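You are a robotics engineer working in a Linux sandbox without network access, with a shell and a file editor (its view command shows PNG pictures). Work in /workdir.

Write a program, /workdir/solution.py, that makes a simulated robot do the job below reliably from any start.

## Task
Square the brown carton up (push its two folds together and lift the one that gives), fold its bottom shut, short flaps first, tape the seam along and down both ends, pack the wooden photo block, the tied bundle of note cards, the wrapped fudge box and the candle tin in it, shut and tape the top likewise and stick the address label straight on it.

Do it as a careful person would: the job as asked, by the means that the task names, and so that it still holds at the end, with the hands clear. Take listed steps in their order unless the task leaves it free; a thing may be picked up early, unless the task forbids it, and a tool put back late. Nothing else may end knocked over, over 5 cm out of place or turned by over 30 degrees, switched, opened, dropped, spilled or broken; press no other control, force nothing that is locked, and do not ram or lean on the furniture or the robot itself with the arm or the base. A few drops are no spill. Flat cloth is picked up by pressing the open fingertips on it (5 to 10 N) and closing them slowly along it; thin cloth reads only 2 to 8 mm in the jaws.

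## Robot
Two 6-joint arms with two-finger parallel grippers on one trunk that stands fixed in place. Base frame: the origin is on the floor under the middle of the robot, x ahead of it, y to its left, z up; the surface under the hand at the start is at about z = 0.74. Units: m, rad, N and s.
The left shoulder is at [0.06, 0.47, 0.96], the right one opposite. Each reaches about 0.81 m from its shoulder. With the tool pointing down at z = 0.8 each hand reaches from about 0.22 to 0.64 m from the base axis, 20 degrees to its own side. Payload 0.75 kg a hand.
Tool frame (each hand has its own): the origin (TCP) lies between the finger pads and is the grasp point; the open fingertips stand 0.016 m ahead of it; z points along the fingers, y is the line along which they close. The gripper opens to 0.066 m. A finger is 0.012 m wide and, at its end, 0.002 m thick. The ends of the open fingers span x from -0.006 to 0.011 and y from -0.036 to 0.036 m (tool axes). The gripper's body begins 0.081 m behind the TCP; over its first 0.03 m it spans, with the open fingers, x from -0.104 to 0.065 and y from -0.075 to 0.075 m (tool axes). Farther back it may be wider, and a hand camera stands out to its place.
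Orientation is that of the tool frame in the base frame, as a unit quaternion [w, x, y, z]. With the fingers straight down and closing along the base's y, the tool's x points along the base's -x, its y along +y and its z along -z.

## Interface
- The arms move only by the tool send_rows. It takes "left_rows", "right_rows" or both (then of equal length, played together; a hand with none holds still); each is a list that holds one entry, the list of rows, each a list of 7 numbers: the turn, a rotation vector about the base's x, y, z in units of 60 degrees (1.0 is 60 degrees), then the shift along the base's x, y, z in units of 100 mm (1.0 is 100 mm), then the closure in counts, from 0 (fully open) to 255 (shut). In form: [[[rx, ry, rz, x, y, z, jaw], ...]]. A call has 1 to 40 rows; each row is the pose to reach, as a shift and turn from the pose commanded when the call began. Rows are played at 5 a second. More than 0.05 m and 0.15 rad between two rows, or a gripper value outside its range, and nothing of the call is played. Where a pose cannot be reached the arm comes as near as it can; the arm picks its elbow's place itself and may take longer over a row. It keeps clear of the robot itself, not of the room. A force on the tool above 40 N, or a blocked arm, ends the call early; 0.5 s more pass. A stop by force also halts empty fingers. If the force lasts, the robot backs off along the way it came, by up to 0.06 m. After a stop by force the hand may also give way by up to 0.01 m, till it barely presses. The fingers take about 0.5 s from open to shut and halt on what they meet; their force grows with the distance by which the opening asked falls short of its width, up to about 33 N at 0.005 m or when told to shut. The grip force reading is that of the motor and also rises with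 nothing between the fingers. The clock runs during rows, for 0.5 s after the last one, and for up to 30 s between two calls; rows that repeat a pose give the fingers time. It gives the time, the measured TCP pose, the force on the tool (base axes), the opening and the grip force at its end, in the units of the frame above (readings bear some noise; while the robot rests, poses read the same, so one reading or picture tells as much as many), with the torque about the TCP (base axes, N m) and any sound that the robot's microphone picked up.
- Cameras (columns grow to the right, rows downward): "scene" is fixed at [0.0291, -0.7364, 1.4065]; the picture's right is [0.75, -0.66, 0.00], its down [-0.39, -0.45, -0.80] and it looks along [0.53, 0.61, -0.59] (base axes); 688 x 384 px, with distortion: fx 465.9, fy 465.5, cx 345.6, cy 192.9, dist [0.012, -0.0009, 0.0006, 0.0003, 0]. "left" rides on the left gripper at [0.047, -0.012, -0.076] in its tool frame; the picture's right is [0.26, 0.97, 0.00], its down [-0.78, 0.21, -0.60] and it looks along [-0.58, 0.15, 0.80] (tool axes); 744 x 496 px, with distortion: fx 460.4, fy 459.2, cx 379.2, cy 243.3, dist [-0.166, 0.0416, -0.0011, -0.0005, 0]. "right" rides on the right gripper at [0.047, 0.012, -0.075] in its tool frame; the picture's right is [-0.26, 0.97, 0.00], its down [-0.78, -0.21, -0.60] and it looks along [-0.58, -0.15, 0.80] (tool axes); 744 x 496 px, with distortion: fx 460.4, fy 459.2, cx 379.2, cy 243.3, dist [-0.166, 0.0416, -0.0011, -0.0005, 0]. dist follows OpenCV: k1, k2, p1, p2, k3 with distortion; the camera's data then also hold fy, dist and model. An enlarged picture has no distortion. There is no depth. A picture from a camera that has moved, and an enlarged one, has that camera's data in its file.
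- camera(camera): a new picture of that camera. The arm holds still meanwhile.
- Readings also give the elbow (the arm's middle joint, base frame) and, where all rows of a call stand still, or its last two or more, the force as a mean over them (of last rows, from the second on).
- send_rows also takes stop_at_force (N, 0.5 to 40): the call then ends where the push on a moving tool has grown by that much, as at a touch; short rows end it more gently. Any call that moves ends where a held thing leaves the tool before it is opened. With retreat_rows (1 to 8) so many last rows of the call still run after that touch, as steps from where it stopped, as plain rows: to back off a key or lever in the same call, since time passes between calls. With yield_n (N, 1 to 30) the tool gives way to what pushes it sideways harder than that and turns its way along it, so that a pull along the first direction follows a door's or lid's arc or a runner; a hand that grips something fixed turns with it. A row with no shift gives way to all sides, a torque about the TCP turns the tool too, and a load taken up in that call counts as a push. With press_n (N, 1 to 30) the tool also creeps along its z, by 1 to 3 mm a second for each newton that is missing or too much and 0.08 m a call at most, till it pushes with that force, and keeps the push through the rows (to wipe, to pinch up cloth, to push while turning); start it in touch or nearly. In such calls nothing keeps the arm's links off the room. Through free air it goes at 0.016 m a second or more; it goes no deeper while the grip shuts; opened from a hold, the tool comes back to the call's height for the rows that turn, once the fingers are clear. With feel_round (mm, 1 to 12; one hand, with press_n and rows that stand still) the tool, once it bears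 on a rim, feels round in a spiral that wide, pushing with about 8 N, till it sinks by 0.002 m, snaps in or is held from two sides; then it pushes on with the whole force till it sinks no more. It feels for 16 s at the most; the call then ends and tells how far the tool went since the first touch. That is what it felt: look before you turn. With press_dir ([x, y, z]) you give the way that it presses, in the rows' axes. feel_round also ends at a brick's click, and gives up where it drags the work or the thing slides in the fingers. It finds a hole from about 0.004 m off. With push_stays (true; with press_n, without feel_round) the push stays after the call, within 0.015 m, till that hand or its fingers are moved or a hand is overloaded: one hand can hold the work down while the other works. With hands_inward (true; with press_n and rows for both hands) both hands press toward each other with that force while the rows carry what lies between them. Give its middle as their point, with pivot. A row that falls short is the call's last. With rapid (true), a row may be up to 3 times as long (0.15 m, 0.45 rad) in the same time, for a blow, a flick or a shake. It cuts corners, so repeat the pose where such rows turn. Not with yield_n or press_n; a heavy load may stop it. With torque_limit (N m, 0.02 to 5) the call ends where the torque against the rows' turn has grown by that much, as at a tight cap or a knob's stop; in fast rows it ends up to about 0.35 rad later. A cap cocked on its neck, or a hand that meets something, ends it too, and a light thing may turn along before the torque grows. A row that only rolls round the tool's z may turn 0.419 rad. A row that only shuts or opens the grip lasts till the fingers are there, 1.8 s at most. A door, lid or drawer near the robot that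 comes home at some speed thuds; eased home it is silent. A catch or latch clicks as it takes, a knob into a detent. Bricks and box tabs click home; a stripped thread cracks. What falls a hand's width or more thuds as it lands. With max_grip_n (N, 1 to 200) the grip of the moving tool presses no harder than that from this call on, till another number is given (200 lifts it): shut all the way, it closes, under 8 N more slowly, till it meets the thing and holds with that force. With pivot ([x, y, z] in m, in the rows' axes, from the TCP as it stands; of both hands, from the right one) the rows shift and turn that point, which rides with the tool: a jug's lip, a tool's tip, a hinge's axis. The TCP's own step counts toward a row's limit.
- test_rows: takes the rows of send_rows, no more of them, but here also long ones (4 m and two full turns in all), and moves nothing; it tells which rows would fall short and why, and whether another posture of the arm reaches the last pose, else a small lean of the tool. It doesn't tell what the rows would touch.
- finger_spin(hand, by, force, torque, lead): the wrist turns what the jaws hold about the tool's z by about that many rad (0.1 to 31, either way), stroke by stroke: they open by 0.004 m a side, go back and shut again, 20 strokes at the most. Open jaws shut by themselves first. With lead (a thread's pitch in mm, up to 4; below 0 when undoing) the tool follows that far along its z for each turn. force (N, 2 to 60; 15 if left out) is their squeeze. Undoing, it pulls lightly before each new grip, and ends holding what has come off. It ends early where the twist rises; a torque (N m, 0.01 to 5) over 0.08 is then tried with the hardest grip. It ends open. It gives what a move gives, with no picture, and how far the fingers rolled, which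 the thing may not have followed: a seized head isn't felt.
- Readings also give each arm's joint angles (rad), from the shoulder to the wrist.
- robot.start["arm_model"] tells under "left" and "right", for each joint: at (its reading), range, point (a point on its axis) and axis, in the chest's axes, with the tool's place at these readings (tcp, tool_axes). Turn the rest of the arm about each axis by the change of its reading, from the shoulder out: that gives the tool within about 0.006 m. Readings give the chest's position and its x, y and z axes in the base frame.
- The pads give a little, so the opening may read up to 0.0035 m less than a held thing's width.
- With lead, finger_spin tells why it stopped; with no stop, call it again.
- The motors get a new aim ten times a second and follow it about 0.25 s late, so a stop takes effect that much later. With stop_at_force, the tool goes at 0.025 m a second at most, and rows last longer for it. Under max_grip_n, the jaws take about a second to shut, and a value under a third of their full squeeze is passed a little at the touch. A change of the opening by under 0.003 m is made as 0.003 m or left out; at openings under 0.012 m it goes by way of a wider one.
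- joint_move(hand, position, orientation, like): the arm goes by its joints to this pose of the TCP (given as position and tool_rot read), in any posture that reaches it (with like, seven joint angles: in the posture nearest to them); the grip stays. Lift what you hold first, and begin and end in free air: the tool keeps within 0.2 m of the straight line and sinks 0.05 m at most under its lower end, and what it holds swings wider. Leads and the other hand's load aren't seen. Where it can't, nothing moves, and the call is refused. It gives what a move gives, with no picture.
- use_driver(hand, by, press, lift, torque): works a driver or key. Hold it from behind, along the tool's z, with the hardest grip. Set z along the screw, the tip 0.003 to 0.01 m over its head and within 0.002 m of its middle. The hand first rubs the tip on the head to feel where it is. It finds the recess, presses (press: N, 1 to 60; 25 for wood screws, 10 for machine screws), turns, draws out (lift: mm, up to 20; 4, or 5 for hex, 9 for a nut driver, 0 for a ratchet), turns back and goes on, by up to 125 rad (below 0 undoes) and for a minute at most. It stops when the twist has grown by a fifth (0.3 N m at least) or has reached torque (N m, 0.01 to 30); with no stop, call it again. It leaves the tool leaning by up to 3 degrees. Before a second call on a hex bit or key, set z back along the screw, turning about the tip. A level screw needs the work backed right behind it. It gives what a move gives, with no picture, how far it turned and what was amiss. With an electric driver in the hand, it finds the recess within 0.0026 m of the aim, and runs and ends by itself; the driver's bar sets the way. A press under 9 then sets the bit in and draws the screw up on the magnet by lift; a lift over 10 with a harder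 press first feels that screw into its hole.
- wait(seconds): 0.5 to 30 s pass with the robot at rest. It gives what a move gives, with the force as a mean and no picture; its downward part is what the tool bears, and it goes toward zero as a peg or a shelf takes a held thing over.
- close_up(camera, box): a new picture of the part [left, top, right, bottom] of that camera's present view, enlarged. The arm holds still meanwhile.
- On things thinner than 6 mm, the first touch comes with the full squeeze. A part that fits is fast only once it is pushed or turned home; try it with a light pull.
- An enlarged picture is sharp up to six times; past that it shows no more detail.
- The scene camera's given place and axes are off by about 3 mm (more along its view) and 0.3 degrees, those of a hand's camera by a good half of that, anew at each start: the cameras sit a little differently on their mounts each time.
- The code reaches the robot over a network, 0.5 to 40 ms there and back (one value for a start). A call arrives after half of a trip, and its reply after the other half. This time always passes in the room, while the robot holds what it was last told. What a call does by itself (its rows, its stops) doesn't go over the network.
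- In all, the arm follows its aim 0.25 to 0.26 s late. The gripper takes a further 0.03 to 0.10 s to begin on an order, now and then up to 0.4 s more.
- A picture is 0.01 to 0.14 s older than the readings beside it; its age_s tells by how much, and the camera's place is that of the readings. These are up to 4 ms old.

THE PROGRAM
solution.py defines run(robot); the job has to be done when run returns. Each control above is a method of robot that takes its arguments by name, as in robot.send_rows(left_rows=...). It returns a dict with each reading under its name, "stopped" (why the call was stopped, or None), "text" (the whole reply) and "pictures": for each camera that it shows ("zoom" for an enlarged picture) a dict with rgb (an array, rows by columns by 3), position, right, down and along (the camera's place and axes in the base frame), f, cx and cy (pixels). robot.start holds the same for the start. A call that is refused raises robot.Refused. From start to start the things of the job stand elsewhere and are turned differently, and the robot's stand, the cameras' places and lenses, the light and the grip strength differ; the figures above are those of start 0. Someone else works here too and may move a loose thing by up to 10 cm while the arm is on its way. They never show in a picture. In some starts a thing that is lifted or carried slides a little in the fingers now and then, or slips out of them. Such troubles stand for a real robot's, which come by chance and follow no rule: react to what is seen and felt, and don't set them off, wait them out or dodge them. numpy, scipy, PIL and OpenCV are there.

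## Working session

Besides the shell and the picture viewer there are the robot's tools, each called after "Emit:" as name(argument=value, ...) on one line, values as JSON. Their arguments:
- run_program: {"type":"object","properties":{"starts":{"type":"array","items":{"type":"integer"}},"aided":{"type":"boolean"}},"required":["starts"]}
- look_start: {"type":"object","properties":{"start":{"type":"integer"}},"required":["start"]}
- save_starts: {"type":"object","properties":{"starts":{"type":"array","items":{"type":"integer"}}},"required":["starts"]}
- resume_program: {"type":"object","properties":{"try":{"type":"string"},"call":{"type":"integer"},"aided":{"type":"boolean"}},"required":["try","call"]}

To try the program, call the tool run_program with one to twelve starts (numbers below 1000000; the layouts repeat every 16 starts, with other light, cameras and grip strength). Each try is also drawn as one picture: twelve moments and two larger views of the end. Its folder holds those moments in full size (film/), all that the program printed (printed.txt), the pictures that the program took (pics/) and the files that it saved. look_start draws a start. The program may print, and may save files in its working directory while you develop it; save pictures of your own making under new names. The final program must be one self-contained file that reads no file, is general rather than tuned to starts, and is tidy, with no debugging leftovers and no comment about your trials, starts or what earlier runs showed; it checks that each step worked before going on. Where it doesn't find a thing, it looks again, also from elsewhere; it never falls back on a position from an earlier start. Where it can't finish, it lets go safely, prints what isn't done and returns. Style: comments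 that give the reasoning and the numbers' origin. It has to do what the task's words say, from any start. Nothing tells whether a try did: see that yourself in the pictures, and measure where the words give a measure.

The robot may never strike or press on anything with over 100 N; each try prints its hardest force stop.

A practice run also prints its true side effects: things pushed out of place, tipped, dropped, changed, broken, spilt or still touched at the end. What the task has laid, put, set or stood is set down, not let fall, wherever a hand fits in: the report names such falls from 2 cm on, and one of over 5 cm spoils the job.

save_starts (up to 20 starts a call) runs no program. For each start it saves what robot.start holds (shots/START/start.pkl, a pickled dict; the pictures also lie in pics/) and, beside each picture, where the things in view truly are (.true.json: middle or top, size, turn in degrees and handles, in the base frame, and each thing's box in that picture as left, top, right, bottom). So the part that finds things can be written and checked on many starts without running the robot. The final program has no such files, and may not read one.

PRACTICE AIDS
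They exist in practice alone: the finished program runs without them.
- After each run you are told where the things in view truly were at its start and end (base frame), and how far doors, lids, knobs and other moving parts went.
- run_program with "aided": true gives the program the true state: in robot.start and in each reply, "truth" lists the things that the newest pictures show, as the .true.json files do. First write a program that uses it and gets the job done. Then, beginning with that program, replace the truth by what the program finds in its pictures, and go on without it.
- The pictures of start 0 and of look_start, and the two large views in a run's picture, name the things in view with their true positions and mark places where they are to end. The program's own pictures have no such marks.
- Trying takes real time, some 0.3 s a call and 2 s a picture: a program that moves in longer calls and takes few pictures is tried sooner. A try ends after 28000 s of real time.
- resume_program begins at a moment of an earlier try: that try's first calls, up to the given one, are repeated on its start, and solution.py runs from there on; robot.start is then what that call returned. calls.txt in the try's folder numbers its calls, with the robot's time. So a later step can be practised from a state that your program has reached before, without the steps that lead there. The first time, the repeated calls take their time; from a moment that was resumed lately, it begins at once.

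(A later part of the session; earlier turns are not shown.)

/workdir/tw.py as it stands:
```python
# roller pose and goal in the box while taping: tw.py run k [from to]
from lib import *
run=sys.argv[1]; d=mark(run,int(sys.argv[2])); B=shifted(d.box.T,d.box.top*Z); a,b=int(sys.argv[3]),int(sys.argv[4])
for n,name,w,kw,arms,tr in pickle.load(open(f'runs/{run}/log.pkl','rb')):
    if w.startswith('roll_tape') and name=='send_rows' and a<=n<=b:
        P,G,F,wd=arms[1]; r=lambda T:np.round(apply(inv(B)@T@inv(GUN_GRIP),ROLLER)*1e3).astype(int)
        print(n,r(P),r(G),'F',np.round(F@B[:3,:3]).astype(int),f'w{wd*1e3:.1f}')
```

Emit:
resume_program(try="runs/090_start37", call=217, aided=true)

```text
start 37: the program ran to its end; ended at 664 s after 52 calls; force stops 0; side effects: parcel back bottom is still touched; parcel front bottom is still touched; parcel gun is still touched; picture: runs/091_start37/film.png
truly, at the start (base frame, m): brown carton middle [0.439, -0.12, 0.742], turned -111.0 degrees; wooden photo block middle [0.341, 0.11, 0.752], turned -27.0 degrees; brown carton inside top [0.4, -0.105, 0.813], turned -111.0 degrees; tied bundle of note cards middle [0.469, 0.076, 0.75], turned -93.0 degrees; wrapped fudge box middle [0.357, 0.246, 0.757], turned -118.0 degrees; candle tin middle [0.545, 0.282, 0.757], turned 92.0 degrees; address label middle [0.57, 0.135, 0.815], turned -103.0 degrees; brown carton front bottom flap middle [0.361, -0.09, 0.742], turned to 0.0 degrees (shut 90.0, open 0.0); brown carton left bottom flap middle [0.375, -0.063, 0.748], turned to 0.0 degrees (shut 90.0, open 0.0); brown carton back bottom flap middle [0.31, -0.22, 0.751], turned to 0.0 degrees (shut 90.0, open 0.0); brown carton left wall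 middle [0.45, -0.092, 0.748], turned to 2.0 degrees (shut 90.0, open 0.0); brown carton back wall middle [0.388, -0.25, 0.751], turned to 178.0 degrees (shut 90.0, open 0.0); brown carton left top flap middle [0.524, -0.121, 0.748], turned to 0.0 degrees (shut 90.0, open 0.0); brown carton front top flap middle [0.517, -0.151, 0.742], turned to 0.0 degrees (shut 90.0, open 0.0); brown carton back top flap middle [0.466, -0.281, 0.751], turned to 0.0 degrees (shut 90.0, open 0.0); label feeder middle [0.595, 0.129, 0.777], turned -103.0 degrees
truly, at the end (base frame, m): brown carton middle [0.316, -0.13, 0.859], turned -49.0 degrees; wooden photo block middle [0.424, 0.314, 0.752], turned 91.0 degrees; brown carton inside top [0.37, -0.083, 0.901], turned -49.0 degrees; tied bundle of note cards middle [0.291, 0.313, 0.75], turned 91.0 degrees; wrapped fudge box middle [0.357, 0.246, 0.757], turned -118.0 degrees; candle tin middle [0.545, 0.282, 0.757], turned 92.0 degrees; address label middle [0.57, 0.135, 0.815], turned -103.0 degrees; brown carton left bottom flap middle [0.327, -0.033, 0.903], turned to 90.0 degrees (shut 90.0, open 0.0); brown carton left wall middle [0.303, -0.006, 0.859], turned to 89.7 degrees (shut 90.0, open 0.0); brown carton front bottom flap middle [0.343, -0.107, 0.907], turned to 90.3 degrees (shut 90.0, open 0.0); brown carton back bottom flap middle [0.398, -0.059, 0.907], turned to 90.3 degrees (shut 90.0, open 0.0); red tape gun middle [0.529, -0.275, 0.993], turned 42.0 degrees; brown carton back wall middle [0.425, -0.036, 0.859], turned to 90.3 degrees (shut 90.0, open 0.0); brown carton right bottom flap middle [0.414, -0.132, 0.903], turned to 90.0 degrees (shut 90.0, open 0.0); brown carton left top flap middle [0.303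, -0.006, 0.779], turned to 0.0 degrees (shut 90.0, open 0.0); brown carton back top flap middle [0.424, -0.036, 0.775], turned to 0.8 degrees (shut 90.0, open 0.0)
truly, parts that move: brown carton front bottom flap turns from 90 (shut) to 0 (open) degrees: 0 at the start, 0 to 90.3 on the way, 90.3 at the end; brown carton left bottom flap turns from 90 (shut) to 0 (open) degrees: 0 at the start, 0 to 148.5 on the way, 90 at the end; brown carton back bottom flap turns from 90 (shut) to 0 (open) degrees: 0 at the start, 0 to 90.3 on the way, 90.3 at the end; brown carton left wall turns from 90 (shut) to 0 (open) degrees: 2 at the start, 2 to 131.5 on the way, 89.7 at the end; brown carton back wall turns from 90 (shut) to 0 (open) degrees: 178 at the start, 48.5 to 178 on the way, 90.3 at the end; brown carton left top flap turns from 90 (shut) to 0 (open) degrees: 0 at the start, 0 to 0 on the way, 0 at the end; brown carton front top flap turns from 90 (shut) to 0 (open) degrees: 0 at the start, -1.7 to 0.4 on the way, 0.4 at the end; brown carton back top flap turns from 90 (shut) to 0 (open) degrees: 0 at the start, -0.3 to 2.4 on the way, 0.8 at the end
```

```bash
cd /workdir && r=$(ls runs | tail -1); cat runs/$r/out.txt | cut -c1-200; sed -i "s/if w.startswith(('see_box','view')): k=0/if not w.startswith('roll_tape'): k=0/" nw.py; python3 nw.py $r
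```

```text
[221]   saw tape gun [ 0.62  -0.532  2.495] sup 0.93 col 2.61 err [-6.  -7.9] -1.5 @confirm<take_gun<main
[228]   right holds tape gun w=0.0221
[236]   saw box [ 0.37  -0.082] [-49.  90.  88.  90.  53.  53.] sup 0.93 err [ 0.9 -1.2] -0.4 | bb=52 fb=52 lb=88 lw=90 rb=88 @find<see_box<main
[242]   gun roller off [ 5.6 -1.3 -8.3] w=0.0218
251 slant 35 rip False 0.009413958594017016
259 slant 25 rip False 0.011419224655384528
267 slant 12 rip False 0.012549852313304645
END
start37 249 roller [118  -1 -83] axis [-1.  -3.4] sl 27 turn [4.1 9.2] w23.8 F [ 7  4 -8] --
start37 257 roller [117   1 -85] axis [-0.6 -3.7] sl 17 turn [4.3 9.4] w23.8 F [ 7  5 -7] --
start37 265 roller [118   5 -81] axis [ 0.4 -5. ] sl 5 turn [5.5 9.2] w23.8 F [ 6  4 -6] --
```

```bash
cd /workdir && python3 nw.py $(ls runs | grep -E "^08[3-9]|^07|^06[5-9]") 2>&1 | tail -40; python3 tw.py 082_start37 7 236 244;  python3 tw.py 090_start37 7 246 251
```

```text
start8 288 roller [119   5  -5] axis [-0.3 -0.5] sl 23 turn [0.9 2.5] w21.9 F [ 2  0 -6] RIP
start8 300 roller [-119   -1    9] axis [-1.3  0.6] sl -58 turn [-1.7  0.2] w21.9 F [ 5 -4 -4] --
start9 268 roller [115   4  -1] axis [ 0.9 -2.3] sl 24 turn [2.4 2.7] w22.1 F [ 3  1 -7] RIP
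start9 280 roller [-118   -7   11] axis [-1.6  1.1] sl -58 turn [-2.3  0.5] w21.9 F [ 6 -5 -4] --
start9 268 roller [114   5  -2] axis [ 0.5 -2.6] sl 24 turn [2.5 2.1] w21.9 F [ 3  0 -6] later
start9 280 roller [-120   -4   10] axis [-0.4  0.5] sl -58 turn [-1.2  0.1] w21.9 F [ 6 -5 -3] --
start9 303 roller [-105  -10    4] axis [-3.2  1.8] sl -58 turn [-3.5  0.8] w21.9 F [ 4 -5 -3] RIP
start9 326 roller [-105  -13    2] axis [-4.   2.2] sl -58 turn [-4.1  1.1] w21.9 F [ 4 -4 -4] RIP
start9 349 roller [-105  -11    4] axis [-3.7  1.8] sl -57 turn [-4.   0.7] w21.9 F [ 4 -5 -3] RIP
start9 372 roller [-107  -13    1] axis [-3.5  2.2] sl -57 turn [-3.9  0.4] w21.9 F [ 5 -5 -3] RIP
start9 268 roller [116   4  -2] axis [ 0.2 -2.2] sl 24 turn [2.  2.1] w21.9 F [ 3  0 -6] RIP
start9 280 roller [-121   -2    6] axis [0.3 0.8] sl -20 turn [-0.6  0.4] w21.9 F [ 4 -5 -4] --
start9 287 roller [-167   -3    1] axis [0.8 0.9] sl 12 turn [-0.2 -0. ] w21.9 F [-5  5 -5] --
start9 291 roller [-167    0    0] axis [0.7 0.3] sl 23 turn [0.3 0.2] w21.9 F [-4  6 -6] --
start9 295 roller [-167   -3    3] axis [1.1 0.4] sl 35 turn [-0.2  0.7] w21.9 F [-1 -1 -1] --
start9 299 roller [-169   -2   24] axis [ 1.8 -0.4] sl 48 turn [-2.   0.1] w21.9 F [ 0 -1  6] later
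start9 306 roller [-100  -17    7] axis [-2.3  4.7] sl -20 turn [-5.4  0.5] w21.9 F [ 2 -4 -3] RIP
start9 324 roller [-102  -10    6] axis [-2.7  1.3] sl -66 turn [-3.8  1.1] w21.9 F [ 4 -4 -2] RIP
start9 341 roller [-104  -11    4] axis [-2.7  1.2] sl -65 turn [-3.7  0.9] w21.9 F [ 4 -4 -2] RIP
start9 281 roller [-120   -4    9] axis [-1.2  0.7] sl -58 turn [-2.   0.1] w21.9 F [ 6 -4 -4] --
start9 305 roller [-108   -8   -1] axis [-2.8  1.7] sl -57 turn [-2.9  0.4] w21.9 F [ 5 -4 -3] RIP
start11 245 roller [120  -3 -73] axis [-0.5  0.3] sl 22 turn [-0.2  4.8] w22.7 F [ 9  4 -7] RIP
start11 260 roller [-81  -2  13] axis [-2.3  0.7] sl -56 turn [-1.8  1.7] w21.7 F [ 4 -3  2] --
start11 320 roller [119  -1 -73] axis [0.2 0.8] sl 21 turn [-0.4  5.8] w23.0 F [ 9  5 -7] RIP
start11 335 roller [-85   1  11] axis [-1.4  0.7] sl -55 turn [-1.6  1.2] w21.7 F [ 5 -4  3] --
start11 245 roller [121  -5 -73] axis [-0.4  0.7] sl 21 turn [-0.3  5.2] w22.5 F [ 9  5 -7] RIP
start11 260 roller [-81  -4  12] axis [-1.3  0.7] sl -56 turn [-1.6  1.6] w21.7 F [ 6 -4  2] --
start11 643 roller [ 92  -5 -68] axis [2.8 0.9] sl 27 turn [0.  0.2] w21.8 F [ 3  8 -9] --
start11 658 roller [ 38 -41 -37] axis [21.2  3. ] sl -49 turn [-2.6 -1.8] w21.8 F [ 8 -4 -1] --
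start11 638 roller [123  -4 -74] axis [0.9 0.8] sl 20 turn [-0.6  6.5] w23.0 F [ 8  5 -8] RIP
start11 653 roller [-79  -8  12] axis [-2.2  1. ] sl -56 turn [-2.3  1.6] w21.7 F [ 5 -3  3] --
start11 640 roller [124  -4 -76] axis [0.6 0.8] sl 20 turn [-0.5  6.7] w23.1 F [ 7  3 -8] RIP
237 [138  -1 -58] [139   1 -55] F [-1  0 -2] w21.8
238 [103  -2 -56] [115   1 -55] F [ 7  4 -7] w23.1
239 [ 95  -1 -56] [106   1 -55] F [ 7  4 -7] w23.8
240 [ 87  -1 -32] [ 98   1 -30] F [ 4  0 -9] w24.8
241 [84 -1 -4] [95  1 -2] F [ 4  0 -9] w25.2
242 [113  -1  18] [115   1  22] F [-1  1 -8] w21.8
243 [93  0 21] [94  1 22] F [ 3  4 -5] w21.8
244 [99  5 16] [94  1 12] F [3 2 8] w22.1
246 [144 -10 -57] [144  -9 -55] F [ 0 -1 -1] w21.8
247 [106 -11 -56] [119  -9 -55] F [ 6  4 -7] w22.8
248 [ 98 -11 -55] [109  -9 -55] F [ 6  5 -7] w23.5
249 [ 88 -11 -32] [100  -9 -30] F [ 4  0 -9] w24.5
250 [ 87 -11  -4] [100  -9  -2] F [ 4  1 -9] w24.5
251 [154 -11  -6] [154  -9  -2] F [-3 -5 -4] w21.8
```

```bash
cd /workdir && for r in $(ls runs | grep -E "^08[5-9]"); do echo "## $r"; grep -v "saw " runs/$r/out.txt | cut -c1-150 | head -14; done; ls ex | tail -5
```

```text
## 085_start44
[255]   right holds tape gun w=0.0255
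{'name': 'red tape gun', 'centre': [0.537, -0.266, 1.004], 'size': [0.307, 0.125, 0.058], 'yaw': 59.0, 'tilt': 93, 'foot_top_z': [0.849, 1.16], 'handl
[263] ! ['heard: rip'] @ trial<main
[267] ! ['heard: snap'] @ trial<main
top 10 0.0 | b 5 w 21.8 rock -1 c [7 0 4] hz 8 RIP | b 6 w 21.8 rock -1 c [6 0 3] hz 7 RIP | b 6 w 21.8 rock -1 c [6 0 3] hz 7 RIP  SNAP
[270] ! ['heard: rip'] @ trial<main
[274] ! ['heard: snap'] @ trial<main
top 10 0.004 | b 3 w 21.8 rock -1 c [7 0 4] hz 6 RIP | b 3 w 21.8 rock -1 c [7 0 5] hz 6 RIP | b 3 w 21.8 rock -1 c [6 0 4] hz 5 RIP  SNAP
near 25 0 | b 12 w 23.1 rock 5 c [5 4 5] hz 6 | b 13 w 23.1 rock 6 c [5 4 5] hz 7 | b 14 w 23.1 rock 6 c [6 5 5] hz 7 
near 25 0.01 | b 11 w 23.8 rock 8 c [7 7 5] hz 8 | b 13 w 23.8 rock 10 c [7 8 4] hz 7 | b 13 w 23.8 rock 10 c [7 8 4] hz 8 
[290] ! ['heard: rip'] @ trial<main
[293] ! ['heard: snap'] @ trial<main
near 25 0.02 | b 10 w 24.5 rock 11 c [10 10  4] hz 8 | b 13 w 24.8 rock 13 c [10 11  4] hz 8 | b 13 w 24.8 rock 13 c [10 11  3] hz 8 RIP  SNAP
near 45 0 | b 8 w 22.4 rock 4 c [17  4  4] hz 9 | b 12 w 23.1 rock 6 c [16  5  4] hz 9 | b 12 w 23.1 rock 7 c [16  7  4] hz 9 
## 086_start33
[253]   right holds tape gun w=0.0223
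{'name': 'red tape gun', 'centre': [0.532, -0.211, 1.005], 'size': [0.307, 0.125, 0.058], 'yaw': 135.0, 'tilt': 90, 'foot_top_z': [0.85, 1.159], 'hand
[261] ! ['heard: rip'] @ trial<main
[265] ! ['heard: snap'] @ trial<main
top 10 0.0 | b 6 w 22.0 rock 0 c [7 0 3] hz 2 RIP | b 6 w 22.0 rock -1 c [ 7 -1  3] hz 3 RIP | b 6 w 22.0 rock -0 c [6 0 3] hz 3 RIP  SNAP
[268] ! ['heard: rip'] @ trial<main
[272] ! ['heard: snap'] @ trial<main
top 10 0.004 | b 2 w 22.0 rock -0 c [6 0 2] hz 2 RIP | b 2 w 22.0 rock -0 c [7 0 3] hz 3 RIP | b 2 w 22.0 rock -0 c [ 7 -1  3] hz 3 RIP  SNAP
[275] ! ['heard: rip'] @ trial<main
[278] ! ['heard: snap'] @ trial<main
near 25 0 | b 6 w 22.3 rock 3 c [6 3 3] hz 1 | b 9 w 22.3 rock 4 c [6 3 3] hz 2 RIP | b 10 w 22.3 rock 4 c [6 3 2] hz 2 RIP  SNAP
[281] ! ['heard: rip'] @ trial<main
[284] ! ['heard: snap'] @ trial<main
near 45 0 | b 4 w 22.0 rock 3 c [7 2 2] hz 0 | b 6 w 22.0 rock 3 c [7 3 3] hz 0 RIP | b 7 w 22.0 rock 3 c [7 3 3] hz 1 RIP  SNAP
## 087_start44
[255]   right holds tape gun w=0.0255
[265] ! ['heard: rip'] @ trial<main
[267] ! ['heard: snap'] @ trial<main
0 0 0.015 | b 9 w 24.1 rock 10 | b 11 w 24.1 rock 11 | b 12 w 24.1 rock 11 RIP  SNAP [11.  1.  3.] [11. -1. 10.]
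[275] ! ['heard: rip'] @ trial<main
[276] ! ['heard: snap'] @ trial<main
-0.012 0 0.015 | b 9 w 23.8 rock 9 | b 10 w 24.1 rock 10 | b 11 w 24.1 rock 11 RIP2 SNAP [15.  1.  2.] [16. -1. 10.]
0.012 0 0.015 | b 10 w 24.1 rock 10 | b 12 w 24.1 rock 11 | b 12 w 24.1 rock 11  [19.  1.  2.] [19. -0. 11.]
0 -8 0.015 | b 11 w 23.8 rock 10 | b 12 w 24.1 rock 10 | b 12 w 24.1 rock 10  [22.  1.  0.] [23. -0. 12.]
0 8 0.015 | b 10 w 24.1 rock 11 | b 12 w 24.5 rock 11 | b 12 w 24.5 rock 11  [27.  1.  3.] [27. -1. 10.]
0 0 0.035 | b 8 w 25.5 rock 15 | b 9 w 25.5 rock 15 | b 9 w 25.8 rock 15  [33.  1.  3.] [33. -0. 10.]
[316] ! ['heard: rip'] @ trial<main
[317] ! ['heard: snap'] @ trial<main
-0.012 0 0.035 | b 9 w 25.5 rock 14 | b 10 w 25.5 rock 15 | b 10 w 25.5 rock 14 RIP2 SNAP [39.  0.  2.] [39. -0. 10.]
## 088_start44
[255]   right holds tape gun w=0.0255
[258] ! ['stopped in row 24 (right hand): the held thing left the tool; the commanded pose is now the measured one'] @ move_gun<take_gun
[258] FAILED Failed('a move ended early: stopped in row 24 (right hand): the held thing left the tool; the commanded pose is now the measured one') ['
## 089_start44
[255]   right holds tape gun w=0.0248
[277] spy  [  0.37   -0.078 -49.   ] bb=52 fb=52 lb=88 lw=88 rb=88
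[291] spy  [  0.37   -0.078 -49.   ] bb=52 fb=52 lb=88 lw=88 rb=88
END
cut6.py
cut7.py
e44.py
e50.py
r.py
```

```bash
cd /workdir; ls; wc -l src/*.py; cat build.sh; cat ed.py
```

```text
bl.py
bt.py
build.sh
chk.py
dall.sh
db.pkl
des.py
dry.py
dup.py
dv.py
ed.py
ends.py
ex
film.py
fit.py
g.py
gl.py
gunlib.py
last.sh
layouts.py
lg.py
lib.py
mk.sh
mkdb.py
mont.py
nw.py
old
orth.py
pics
runs
s1.py
s2.py
s3.py
s4.py
s5.py
s6.py
sfm.py
shots
solution.py
sq.py
src
start0
stiff.py
t1.py
t2.py
t3.py
t4.py
t5.py
tr.py
tw.py
v
vw.py
vz.py
   121 src/a_base.py
    30 src/b_cam.py
    67 src/c_kin.py
   119 src/c_room.py
   265 src/d_arm.py
   188 src/e_calib.py
   165 src/f_sight.py
   238 src/g_things.py
   320 src/h_bench.py
   167 src/i_carry.py
   412 src/j_carton.py
   246 src/k_tape.py
    89 src/l_pack.py
    92 src/m_label.py
    95 src/w_main.py
   106 src/x_dev.py
  2720 total
#!/bin/bash
cd /workdir; cat src/[a-w]_*.py src/x_dev.py $1 > solution.py; python3 -c "compile(open('solution.py').read(),'s','exec')"
python3 dup.py
def sub(f,a,b):
    f='/workdir/src/'+f; s=open(f).read(); assert s.count(a)==1,(f,s.count(a),a); open(f,'w').write(s.replace(a,b))
def between(f,a,b,new):
    f='/workdir/src/'+f; s=open(f).read(); i=s.index(a); j=s.index(b,i) if b else len(s); open(f,'w').write(s[:i]+new+s[j:])
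```

```bash
cd /workdir; cat src/a_base.py src/b_cam.py src/c_kin.py src/c_room.py src/d_arm.py
```

```text
import collections
import contextlib
import copy
import functools
import itertools
import math

import numpy as np
import cv2
from scipy.linalg import block_diag
from scipy.sparse.csgraph import shortest_path
from scipy.spatial import cKDTree
from scipy.spatial.transform import Rotation

X, Y, Z = np.eye(3)
DEG = math.pi / 180
SIDES = ("left", "right")
TABLE = 0.74
OPEN, SHUT = 0.066, 0.0  # openings of the jaws


class Failed(Exception):
    """A step did not work out."""


class Moved(Failed):
    """A thing isn't where it was, so the step has to be planned anew."""


class NoRoom(Failed):
    """No plan was found, so trying again is of no use."""


def vec(*a):
    return np.array(a, float)


def unit(v):
    v = np.asarray(v, float)
    return v / (np.linalg.norm(v) + 1e-12)


def rot(axis, angle=None):
    """Rotation matrix from an axis and angle, or from a rotation vector."""
    v = np.asarray(axis, float) if angle is None else unit(axis) * angle
    return cv2.Rodrigues(v.reshape(3, 1).copy())[0]


def rot_x(a):
    c, s = math.cos(a), math.sin(a)
    return np.array([[1, 0, 0], [0, c, -s], [0, s, c]])


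def rot_y(a):
    c, s = math.cos(a), math.sin(a)
    return np.array([[c, 0, s], [0, 1, 0], [-s, 0, c]])


def rot_z(a):
    c, s = math.cos(a), math.sin(a)
    return np.array([[c, -s, 0], [s, c, 0], [0, 0, 1]])


def rotvec(R):
    return Rotation.from_matrix(R).as_rotvec()


def pose(p=(0, 0, 0), R=None):
    T = np.eye(4)
    T[:3, 3] = p
    if R is not None:
        T[:3, :3] = R
    return T


def inv(T):
    return pose(-T[:3, :3].T @ T[:3, 3], T[:3, :3].T)


def apply(T, p):
    return np.asarray(p, float) @ T[:3, :3].T + T[:3, 3]


def shifted(T, d):
    return pose(T[:3, 3] + d, T[:3, :3])


def aim(z, y):
    """Tool axes with the fingers along z, closing as nearly along y as that allows."""
    z = unit(z)
    x = unit(cross(y, z))
    return np.column_stack([x, cross(z, x), z])


def blend(A, B, s):
    R = rot(rotvec(B[:3, :3] @ A[:3, :3].T) * s) @ A[:3, :3]
    return pose(A[:3, 3] + s * (B[:3, 3] - A[:3, 3]), R)


def gap(A, B):
    """Distance and angle between two poses."""
    return np.linalg.norm(B[:3, 3] - A[:3, 3]), np.linalg.norm(rotvec(B[:3, :3] @ A[:3, :3].T))


def line(A, B, step=0.025, turn=0.1):
    """Poses from A (left out) to B in even steps."""
    d, a = gap(A, B)
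    n = max(1, math.ceil(d / step), math.ceil(a / turn))
    return [blend(A, B, (i + 1) / n) for i in range(n)]


def wrap(a, period=2 * math.pi):
    return (a + period / 2) % period - period / 2


def cross(a, b):
    return vec(a[1] * b[2] - a[2] * b[1], a[2] * b[0] - a[0] * b[2], a[0] * b[1] - a[1] * b[0])


def heading(a):
    return vec(math.cos(a), math.sin(a), 0)


class View:
    """One picture with its camera."""

    def __init__(self, pic):
        self.rgb = np.ascontiguousarray(pic["rgb"])
        self.h, self.w = self.rgb.shape[:2]
        axes = np.column_stack([pic["right"], pic["down"], pic["along"]])
        u, _, vt = np.linalg.svd(axes)
        self.T = pose(pic["position"], u @ vt)
        self.K = np.array([[pic["f"], 0, pic["cx"]], [0, pic.get("fy", pic["f"]), pic["cy"]], [0, 0, 1.0]])
        self.dist = np.array(pic.get("dist", np.zeros(5)), float)

    def project(self, pts, T=None):
        T = self.T if T is None else T
        c = (np.asarray(pts, float) - T[:3, 3]) @ T[:3, :3]
        depth = np.maximum(c[..., 2], 1e-3)
        x, y = c[..., 0] / depth, c[..., 1] / depth
        r2 = np.minimum(x * x + y * y, 2.0)
        k1, k2, p1, p2, k3 = self.dist
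        s = 1 + r2 * (k1 + r2 * (k2 + r2 * k3))
        xd = x * s + 2 * p1 * x * y + p2 * (r2 + 2 * x * x)
        yd = y * s + p1 * (r2 + 2 * y * y) + 2 * p2 * x * y
        return np.stack([self.K[0, 0] * xd + self.K[0, 2], self.K[1, 1] * yd + self.K[1, 2]], -1)

    def rays(self, uv):
        n = cv2.undistortPointsIter(np.asarray(uv, float).reshape(-1, 1, 2), self.K, self.dist, None, None,
                                    (cv2.TERM_CRITERIA_COUNT, 20, 0)).reshape(-1, 2)
        return np.c_[n, np.ones(len(n))] @ self.T[:3, :3].T


class Chain:
    """Kinematics of one arm. Joint signs are those of the right arm; the left one's rolls are mirrored."""

    def __init__(self, model, chest, side):
        pts = np.array(model["point"], float)
        self.shoulder = pts[1] + chest
        self.sign = vec(1, 1, 1, 1, 1, 1) if side == "right" else vec(-1, 1, 1, -1, 1, -1)
        self.upper = np.linalg.norm(pts[3] - pts[1])
        self.fore = np.linalg.norm(pts[5] - pts[3])
        self.hand = np.linalg.norm(np.array(model["tcp"]) - pts[5])
        self.crank = math.acos((pts[3] - pts[1])[2] / self.upper) - model["at"][1]
        limits = np.delete(np.array(model["range"], float), 2, 0)
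        self.low, self.high = limits[:, 0], limits[:, 1]

    def links(self, q):
        """Elbow, wrist, the tool's pose and the six joint axes."""
        R1 = rot_z(q[0])
        elbow = self.shoulder + (R1 @ rot_y(q[1] + self.crank))[:, 2] * self.upper
        R3 = R1 @ rot_y(q[1] + q[2])
        wrist = elbow + R3[:, 2] * self.fore
        R4 = R3 @ rot_z(q[3])
        R6 = R4 @ rot_y(q[4]) @ rot_z(q[5])
        axes = np.array([Z, R1[:, 1], R1[:, 1], R3[:, 2], R4[:, 1], R6[:, 2]])
        return elbow, wrist, pose(wrist + R6[:, 2] * self.hand, R6), axes

    def fk(self, q):
        return self.links(q)[2]

    def ik(self, T, flip=False):
        """Elbow-up joint angles for a tool pose, or None out of reach. `flip` bends the wrist the other way."""
        d = T[:3, 3] - T[:3, 2] * self.hand - self.shoulder
        q1, r, far = math.atan2(d[1], d[0]), math.hypot(d[0], d[1]), math.sqrt(d @ d)
        c = (far ** 2 - self.upper ** 2 - self.fore ** 2) / (2 * self.upper * self.fore)
        if abs(c) > 1:
            return None
        bend = math.acos(c)
        q2 = math.atan2(r, d[2]) - math.atan2(self.fore * math.sin(bend), self.upper + self.fore * c) - self.crank
        q3 = bend + self.crank
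        W = (rot_z(q1) @ rot_y(q2 + q3)).T @ T[:3, :3]
        q4, q5, q6 = math.atan2(W[1, 2], W[0, 2]), math.acos(max(-1, min(1, W[2, 2]))), math.atan2(W[2, 1], -W[2, 0])
        return vec(q1, q2, q3, wrap(q4 + math.pi), -q5, wrap(q6 + math.pi)) if flip else vec(q1, q2, q3, q4, q5, q6)

    def margin(self, q):
        """Smallest distance to a joint limit; a straight elbow and a straight wrist count as limits."""
        if q is None:
            return -1.0
        return min((q - self.low).min(), (self.high - q).min(), q[2] - self.crank - 0.2, abs(q[4]) - 0.15)

    def weight_torques(self, q, load=0.0, at=(0, 0, 0)):
        """Joint torques from gravity, with rough link masses for an arm of this size and a load in the hand."""
        elbow, wrist, T, axes = self.links(q)
        joints = np.array([self.shoulder, self.shoulder, elbow, wrist, wrist, wrist])
        lumps = [(0.8, 0.3 * self.shoulder + 0.7 * elbow, 2), (1.1, (elbow + wrist) / 2, 3),
                 (1.0, apply(T, (-0.008, 0, -0.125)), 6), (load, apply(T, at), 6)]
        torque = np.zeros(6)
        for mass, p, n in lumps:
            arm = p - joints[:n]
            torque[:n] += 9.81 * mass * (axes[:n, 1] * arm[:, 0] - axes[:n, 0] * arm[:, 1])
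        return torque

    def push_torques(self, q, force, at):
        """Joint torques that exert `force` at the point `at` (tool axes)."""
        elbow, wrist, T, axes = self.links(q)
        joints = np.array([self.shoulder, self.shoulder, elbow, wrist, wrist, wrist])
        return (axes * np.cross(apply(T, at) - joints, force)).sum(1)


class Solid:
    """A box with half sizes `half` at the pose T; `round_` rounds its upright edges, up to a cylinder."""

    def __init__(self, T, half, round_=0.0):
        self.T, self.half, self.round = T, np.array(half, float), round_

    def distance(self, points):
        q = np.abs((points - self.T[:3, 3]) @ self.T[:3, :3]) - self.half
        xy = q[:, :2] + self.round
        flat = np.linalg.norm(np.maximum(xy, 0), axis=1) + np.minimum(xy.max(1), 0) - self.round
        return np.hypot(np.maximum(flat, 0), np.maximum(q[:, 2], 0)) + np.minimum(np.maximum(flat, q[:, 2]), 0)

    def moved(self, T):
        return Solid(T @ self.T, self.half, self.round)

    def grown(self, by):
        return Solid(self.T, np.maximum(self.half + by, 1e-4), self.round and self.round + by)

    def skin(self, step=0.02):
        """Points on the surface."""
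        grid = np.stack(np.meshgrid(*[np.linspace(-h, h, math.ceil(2 * h / step) + 1) for h in self.half]), -1)
        p = grid.reshape(-1, 3)
        p = p[(np.abs(p) > self.half - 1e-9).any(1)]
        core = np.clip(p[:, :2], self.round - self.half[:2], self.half[:2] - self.round)
        out = p[:, :2] - core
        p[:, :2] = core + out * np.minimum(1, self.round / (np.linalg.norm(out, axis=1, keepdims=True) + 1e-9))
        return apply(self.T, p)

    def hides(self, eye, points):
        """Which of the points lie behind this solid, seen from `eye`."""
        a, d = apply(inv(self.T), eye), (points - eye) @ self.T[:3, :3] + 1e-12
        t = np.sort([(-self.half - a) / d, (self.half - a) / d], axis=0)
        near, far = t[0].max(1), np.minimum(t[1].min(1), 1)
        hit = (near < far) & (far > 0)
        if self.round:
            hit &= self.distance(eye + (points - eye) * ((near + far) / 2)[:, None]) < 0
        return hit

    def edges(self, eye, step):
        """The edges that face `eye`, cut into pieces: both ends of each piece, in own axes."""
        e, h = apply(inv(self.T), eye), self.half
        lines = []
        if self.round:
            a = np.linspace(0, 2 * math.pi, max(12, round(2 * math.pi * h[0] / step)) + 1)
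            rim = np.c_[np.cos(a), np.sin(a), 0 * a] * h[0]
            for s in (-1, 1):
                ends = rim + Z * s * h[2]
                lines += [(p, q) for p, q in zip(ends, ends[1:]) if s * e[2] > h[2] or (e - p)[:2] @ p[:2] > 0]
                side = h[0] * heading(math.atan2(e[1], e[0]) + s * math.acos(min(1, h[0] / math.hypot(e[0], e[1]))))
                lines.append((side - Z * h[2], side + Z * h[2]))
        else:
            for k, s, t in itertools.product(range(3), (-1, 1), (-1, 1)):
                i, j = (k + 1) % 3, (k + 2) % 3
                if h[k] > 0.004 and (s * e[i] > h[i] or t * e[j] > h[j]):
                    lines.append(np.roll([(-1, s, t), (1, s, t)], k, axis=1) * h)
        cuts = [np.linspace(p, q, max(1, round(np.linalg.norm(q - p) / step)) + 1) for p, q in lines]
        return np.concatenate([np.stack([c[:-1], c[1:]], 1) for c in cuts] or [np.zeros((0, 2, 3))])


def block(x0, x1, y0, y1, z0, z1):
    return Solid(pose(vec(x0 + x1, y0 + y1, z0 + z1) / 2), vec(x1 - x0, y1 - y0, z1 - z0) / 2)


def drum(x, y, radius, z0, z1):
    return Solid(pose(vec(x, y, (z0 + z1) / 2)), (radius, radius, (z1 - z0) / 2), radius)


def rod(a, b, half):
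    return Solid(pose((a + b) / 2, aim(b - a, Y + 0.1 * X)), (half, half, np.linalg.norm(b - a) / 2 + half / 2))


def put(parts, T):
    return [part.moved(T) for part in parts]


def on_table(x, y, yaw, z=0.0):
    return pose((x, y, TABLE + z), rot_z(yaw))


def place_of(T):
    return vec(T[0, 3], T[1, 3], math.atan2(T[1, 0], T[0, 0]))


def spread_out(p, places):
    """A thing's points p as they lie at each of many places (x, y, yaw)."""
    c, s = np.cos(places[:, 2:]), np.sin(places[:, 2:])
    return np.stack(np.broadcast_arrays(places[:, :1] + c * p[:, 0] - s * p[:, 1],
                                        places[:, 1:2] + s * p[:, 0] + c * p[:, 1], TABLE + p[:, 2]), -1)


TIP = 0.016  # the fingertips stand this far ahead of the TCP
# A finger in sections: distance behind its tip, half width along the tool's x, thickness along y.
FINGER = [(0.0, 0.006, 0.002), (0.068, 0.028, 0.028), (0.09, 0.02, 0.03)]
# The rest of the hand in tool axes, from the data sheet's bounds: finger rail, hand camera, bracket, motors.
HAND = [block(-0.02, 0.02, -0.075, 0.075, -0.102, -0.076), block(0.028, 0.065, -0.026, 0.026, -0.097, -0.064),
        block(-0.104, -0.062, -0.022, 0.022, -0.14, -0.095), block(-0.07, 0.0, -0.022, 0.022, -0.16, -0.125),
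        block(-0.028, 0.028, -0.032, 0.032, -0.22, -0.1)]
HAND_SKIN = np.concatenate([part.skin(0.025) for part in HAND])


@functools.lru_cache(maxsize=64)
def finger_skin(width, beyond=0.0):
    """Points on both fingers in tool axes, from `beyond` behind the tips on."""
    back, half, thick = np.transpose(FINGER)
    return np.array([(s * np.interp(b, back, half), side * (width / 2 + t * np.interp(b, back, thick)), TIP - b)
                     for b in (0.0, 0.01, 0.02, 0.035, 0.05, 0.068, 0.09) if b >= beyond
                     for s in (-1, 0, 1) for t in (0, 1) for side in (-1, 1)])


def clearance(points, solids, enough=0.05):
    """How near the points come to the solids; any distance over `enough` counts as that."""
    low, high = points.min(0, initial=math.inf), points.max(0, initial=-math.inf)
    for solid in solids:
        size = np.abs(solid.T[:3, :3]) @ solid.half
        if np.maximum(low - solid.T[:3, 3] - size, solid.T[:3, 3] - size - high).max() < max(enough, 0):
            enough = min(enough, solid.distance(points).min())
    return enough


# A soft joint comes to rest short of its aim: by its friction (rad, against the way it last moved) and by its
# share of the weight (rad per N m). Both are this arm type's figures, from commanded against read angles.
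FRICTION_LAG = vec(4.3, 11.0, 9.3, 3.5, 2.7, 5.5) * 1e-3
WEIGHT_LAG = vec(0.0, 2.0, 2.1, 12.0, 7.7, 0.0) * 1e-3
SOFTNESS = vec(13.5, 4.0, 4.5, 13.0, 6.0, 50.0) * 1e-3  # rad per N m that a joint gives under a push


def at_tip(p, R):
    """The tool pose that puts the fingertips at p."""
    return pose(p - R[:, 2] * TIP, R)


def tip_of(T):
    return T[:3, 3] + T[:3, 2] * TIP


def hand_at(p, toward_x, toward_y, closing):
    """The fingertips at p, pointing down, with the hand leaning toward x and y by these angles (degrees)."""
    return at_tip(vec(*p), aim(-vec(math.tan(toward_x * DEG), math.tan(toward_y * DEG), 1), closing))


def joint_gap(a, b):
    """The length of a move by the joints; the first three carry the hand farther."""
    return np.abs((b - a) * vec(1.6, 1.6, 1.6, 1, 1, 1)).max(-1)


def joint_line(a, b, step=0.12):
    """Joint angles from a (left out) to b, by default in steps that fit a row each."""
    return np.linspace(a, b, max(1, math.ceil(joint_gap(a, b) / step)) + 1)[1:]


def quaternion(R):
    x, y, z, w = Rotation.from_matrix(R).as_quat()
    return [float(w), float(x), float(y), float(z)]


class Arm:
    """One arm. `read` and `cmd` are in the motors' terms; `pose` and `goal` are true poses in the room."""

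    def __init__(self, side, start):
        self.side = side
        self.motors, self.chain = (Chain(start["arm_model"][side], np.array(start["chest position"]), side)
                                   for _ in range(2))  # as the readings have it, and as it truly stands
        self.offset = np.zeros(6)  # true minus read joint angles, found by calibration
        self.way = np.zeros(6)  # -1..1: the way each joint last moved
        self.trim = np.zeros(6)  # what settling has added to the command
        self.carry()
        self.relax()
        self.jaw = OPEN
        self.astray = True  # the robot's commanded pose is known only roughly; at the start the arm has sagged from it
        self.take(start)
        self.mount = inv(self.read) @ View(start["pictures"][side]).T
        self.rest()

    def take(self, reply):
        s = self.side
        w, x, y, z = reply[s + "_tool_rot"]
        self.read = pose(reply[s + "_position"], Rotation.from_quat([x, y, z, w]).as_matrix())
        joints = np.delete(np.array(reply[s + "_joint angles"]), 2) * self.chain.sign
        self.flip = joints[4] < 0
        q = self.motors.ik(self.read, self.flip)
        self.q_read = joints if q is None or np.abs(q - joints).max() > 0.02 else q
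        self.force = np.array(reply[s + "_contact_force"])
        self.torque = np.array(reply[s + "_ft_torque"])
        self.width = reply[s + "_gripper_width"]

    @property
    def q(self):
        return self.q_read + self.offset

    @property
    def pose(self):
        return self.chain.fk(self.q)

    @property
    def tip(self):
        return tip_of(self.pose)

    @property
    def lag(self):
        """How far the tool is from where it was sent."""
        return self.pose[:3, 3] - self.goal[:3, 3]

    def rest(self):
        """The commanded pose is the measured one, as after a stop."""
        self.cmd, self.goal, self.q_goal = self.read.copy(), self.pose, self.q
        self.way, self.trim = np.zeros(6), np.zeros(6)

    def ease(self, T, flip=False):
        """How far the joints stay from their limits at this pose (rad); below 0 it is out of reach."""
        q = self.chain.ik(T, flip)
        return -1.0 if q is None else min(self.chain.margin(q - self.offset), abs(q[4]) - 0.15)

    def skin(self, q, width):
        """Points on the hand, on what it holds and round the forearm, which is about 0.07 m thick."""
        elbow, wrist, T, axes = self.chain.links(q)
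        forearm = np.linspace(wrist, elbow, 7)[:, None] + 0.038 * np.array([-Z, axes[1], -axes[1]])
        return np.r_[apply(T, np.r_[HAND_SKIN, finger_skin(width), self.held]), forearm.reshape(-1, 3)]

    @property
    def solids(self):
        elbow, wrist, T, _ = self.chain.links(self.q)
        back, half, thick = np.transpose(FINGER)
        fingers = [block(-np.interp(b, back, half), np.interp(b, back, half),
                         *sorted(side * (self.width / 2 + vec(0, np.interp(b, back, thick)))), TIP - b, TIP - b + 0.023)
                   for b in (0.023, 0.046, 0.069, 0.092) for side in (-1, 1)]
        return put(HAND + fingers, T) + [rod(wrist, elbow, 0.04), rod(elbow, self.chain.shoulder, 0.045)]

    def carry(self, thing=None, grasp=np.eye(4), load=0.0):
        """Note what the hand holds, the tool's pose in that thing's axes, and its mass."""
        self.thing, self.grasp, self.load = thing, grasp, load
        parts = put(thing.parts, inv(grasp)) if thing else []
        self.held = np.concatenate([part.skin(0.03) for part in parts] or [np.zeros((0, 3))])
        self.load_at = self.held.mean(0) if thing else np.zeros(3)

    @property
    def cargo(self):
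        return put(self.thing.parts, self.pose @ inv(self.grasp)) if self.thing else []

    def relax(self):
        self.push, self.push_at = np.zeros(3), vec(0, 0, TIP)  # the force that the tool is to exert, and where

    def command(self, T):
        """The motor angles to ask for so that the tool comes to rest at the true pose T."""
        q = self.chain.ik(T, self.flip)
        if q is None or self.chain.margin(q - self.offset) < -0.1:
            raise Failed(f"the {self.side} arm can't reach {np.round(T[:3, 3], 3)}")
        self.way = np.clip(self.way + (q - self.q_goal) / 0.003, -1, 1)
        self.trim *= np.exp(-np.abs(q - self.q_goal) / 0.1)
        self.goal, self.q_goal = T, q
        sag = WEIGHT_LAG * self.chain.weight_torques(q, self.load, self.load_at)
        give = SOFTNESS * self.chain.push_torques(q, self.push, self.push_at)
        q = q - self.offset - sag + give + FRICTION_LAG * self.way + self.trim
        return np.clip(q, self.chain.low + 0.01, self.chain.high - 0.01)


class Rig:
    """The robot: both arms, moved by true poses, and the cameras."""

    def __init__(self, robot):
        self.robot = robot
        self.left, self.right = self.arms = [Arm(side, robot.start) for side in SIDES]
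        self.heard = ""  # the sounds of the last call

    def call(self, name, **args):
        reply = getattr(self.robot, name)(**args)
        self.heard = "".join(row for row in reply["text"].split("\n") if row.startswith("heard"))
        if "left_position" in reply:
            for arm in self.arms:
                arm.take(reply)
        return reply

    def play(self, paths, jaws=None, pushes=None, **options):
        """Move arms along lists of true poses, together; `jaws` gives new openings, `pushes` a push for each pose."""
        count = max(len(p) for p in paths.values())
        jaws = {arm: (jaws or {}).get(arm, arm.jaw) for arm in paths}
        steps = []
        last = {arm: arm.cmd for arm in paths}
        for i in range(count):
            for arm in pushes or ():
                arm.push = pushes[arm][i]
            to = {arm: arm.motors.fk(arm.command(p[min(i, len(p) - 1)])) for arm, p in paths.items()}
            # A row may be 0.05 m and 0.15 rad long.
            n = max(len(line(last[arm], to[arm], 0.048, 0.145)) for arm in paths)
            steps += [{arm: blend(last[arm], to[arm], (k + 1) / n) for arm in paths} for k in range(n)]
            last = to
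        for i in range(0, len(steps), 40):
            args = {}
            for arm in paths:
                rows = [np.r_[rotvec(s[arm][:3, :3] @ arm.cmd[:3, :3].T) / (60 * DEG),
                              (s[arm][:3, 3] - arm.cmd[:3, 3]) * 10, round(255 * (1 - jaws[arm] / OPEN))].tolist()
                        for s in steps[i:i + 40]]
                args[arm.side + "_rows"] = [rows]
            reply = self.call("send_rows", **args, **options)
            for arm in paths:
                arm.cmd, arm.jaw = steps[i:i + 40][-1][arm], jaws[arm]
            self.check(reply, paths)

    def check(self, reply, moved):
        if reply["stopped"] and "now the measured one" in reply["text"]:
            for arm in self.arms:
                arm.rest()
        elif reply["stopped"] or "out of reach" in reply["text"]:
            for arm in moved:
                arm.rest()
                arm.astray = True
        else:
            return
        raise Failed(f"a move ended early: {reply['stopped'] or 'out of reach'}")

    def go(self, arm, *poses, step=0.025, turn=0.1, jaw=None, **options):
        """Straight lines through the poses."""
        path = []
        for T in poses:
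            path += line(path[-1] if path else arm.goal, T, step, turn)
        self.play({arm: path}, None if jaw is None else {arm: jaw}, **options)

    def both(self, left, right, step=0.025, turn=0.1, jaws=None, **options):
        goals = dict(zip(self.arms, (left, right)))
        n = max(len(line(arm.goal, T, step, turn)) for arm, T in goals.items())
        self.play({arm: [blend(arm.goal, T, (i + 1) / n) for i in range(n)] for arm, T in goals.items()},
                  jaws, **options)

    def shift(self, arm, d, **options):
        self.go(arm, shifted(arm.goal, d), **options)

    def grip(self, arm, jaw, **options):
        self.play({arm: [arm.goal]}, {arm: jaw}, **options)

    def swing(self, arm, T):
        """Through free air by the joints, which keeps off the wrist's singular line."""
        q = arm.chain.ik(T, arm.flip)
        if q is None:
            raise Failed(f"the {arm.side} arm can't reach {np.round(T[:3, 3], 3)}")
        self.play({arm: [arm.chain.fk(p) for p in joint_line(arm.q_goal, q)]})

    def jump(self, arm, q):
        """A short joint_move. It can bend the wrist the other way, and it sets the commanded pose anew."""
        before, arm.flip = arm.flip, q[4] < 0
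        try:
            asked = arm.command(arm.chain.fk(q))
        finally:
            arm.flip = before
        arm.cmd, arm.astray = arm.motors.fk(asked), False
        like = np.insert(asked * arm.chain.sign, 2, 0).tolist()
        self.check(self.call("joint_move", hand=arm.side, position=arm.cmd[:3, 3].tolist(),
                             orientation=quaternion(arm.cmd[:3, :3]), like=like), [arm])

    def regain(self):
        """Make sure that the commanded poses are known."""
        for arm in self.arms:
            if arm.astray:
                self.jump(arm, arm.q - vec(0, 0.05, 0, 0, 0, 0))

    def settle(self, *arms, within=0.0015, tries=2):
        """In free air: trim the command until the readings say that the tool is at its goal."""
        for _ in range(tries):
            off = [arm for arm in arms if np.linalg.norm(arm.lag) > within]
            if not off:
                return
            for arm in off:
                miss = np.clip(arm.q_goal - arm.q, -0.04, 0.04)
                # A joint that must turn back has to cross its friction band first.
                back = (miss * arm.way < 0) & (np.abs(miss) > 0.002)
                arm.trim += np.where(miss * arm.way < 0, 0, 0.8 * miss)
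                arm.way = np.where(back, 0.8 * np.sign(miss), arm.way)
            self.play({arm: [arm.goal] for arm in off})

    def look(self, source):
        """A picture from an arm's camera or, with None, from the scene camera; a hand's has its true pose."""
        name = source.side if source else "scene"
        return self.placed(View(self.call("camera", camera=name)["pictures"][name]), source)

    def zoom(self, source, box):
        reply = self.call("close_up", camera=source.side if source else "scene", box=[int(b) for b in box])
        return self.placed(View(reply["pictures"]["zoom"]), source)

    def placed(self, view, source):
        view.arm = source
        if source:
            view.q_read, view.width = source.q_read.copy(), source.width
            view.T = source.pose @ source.mount
        return view
```

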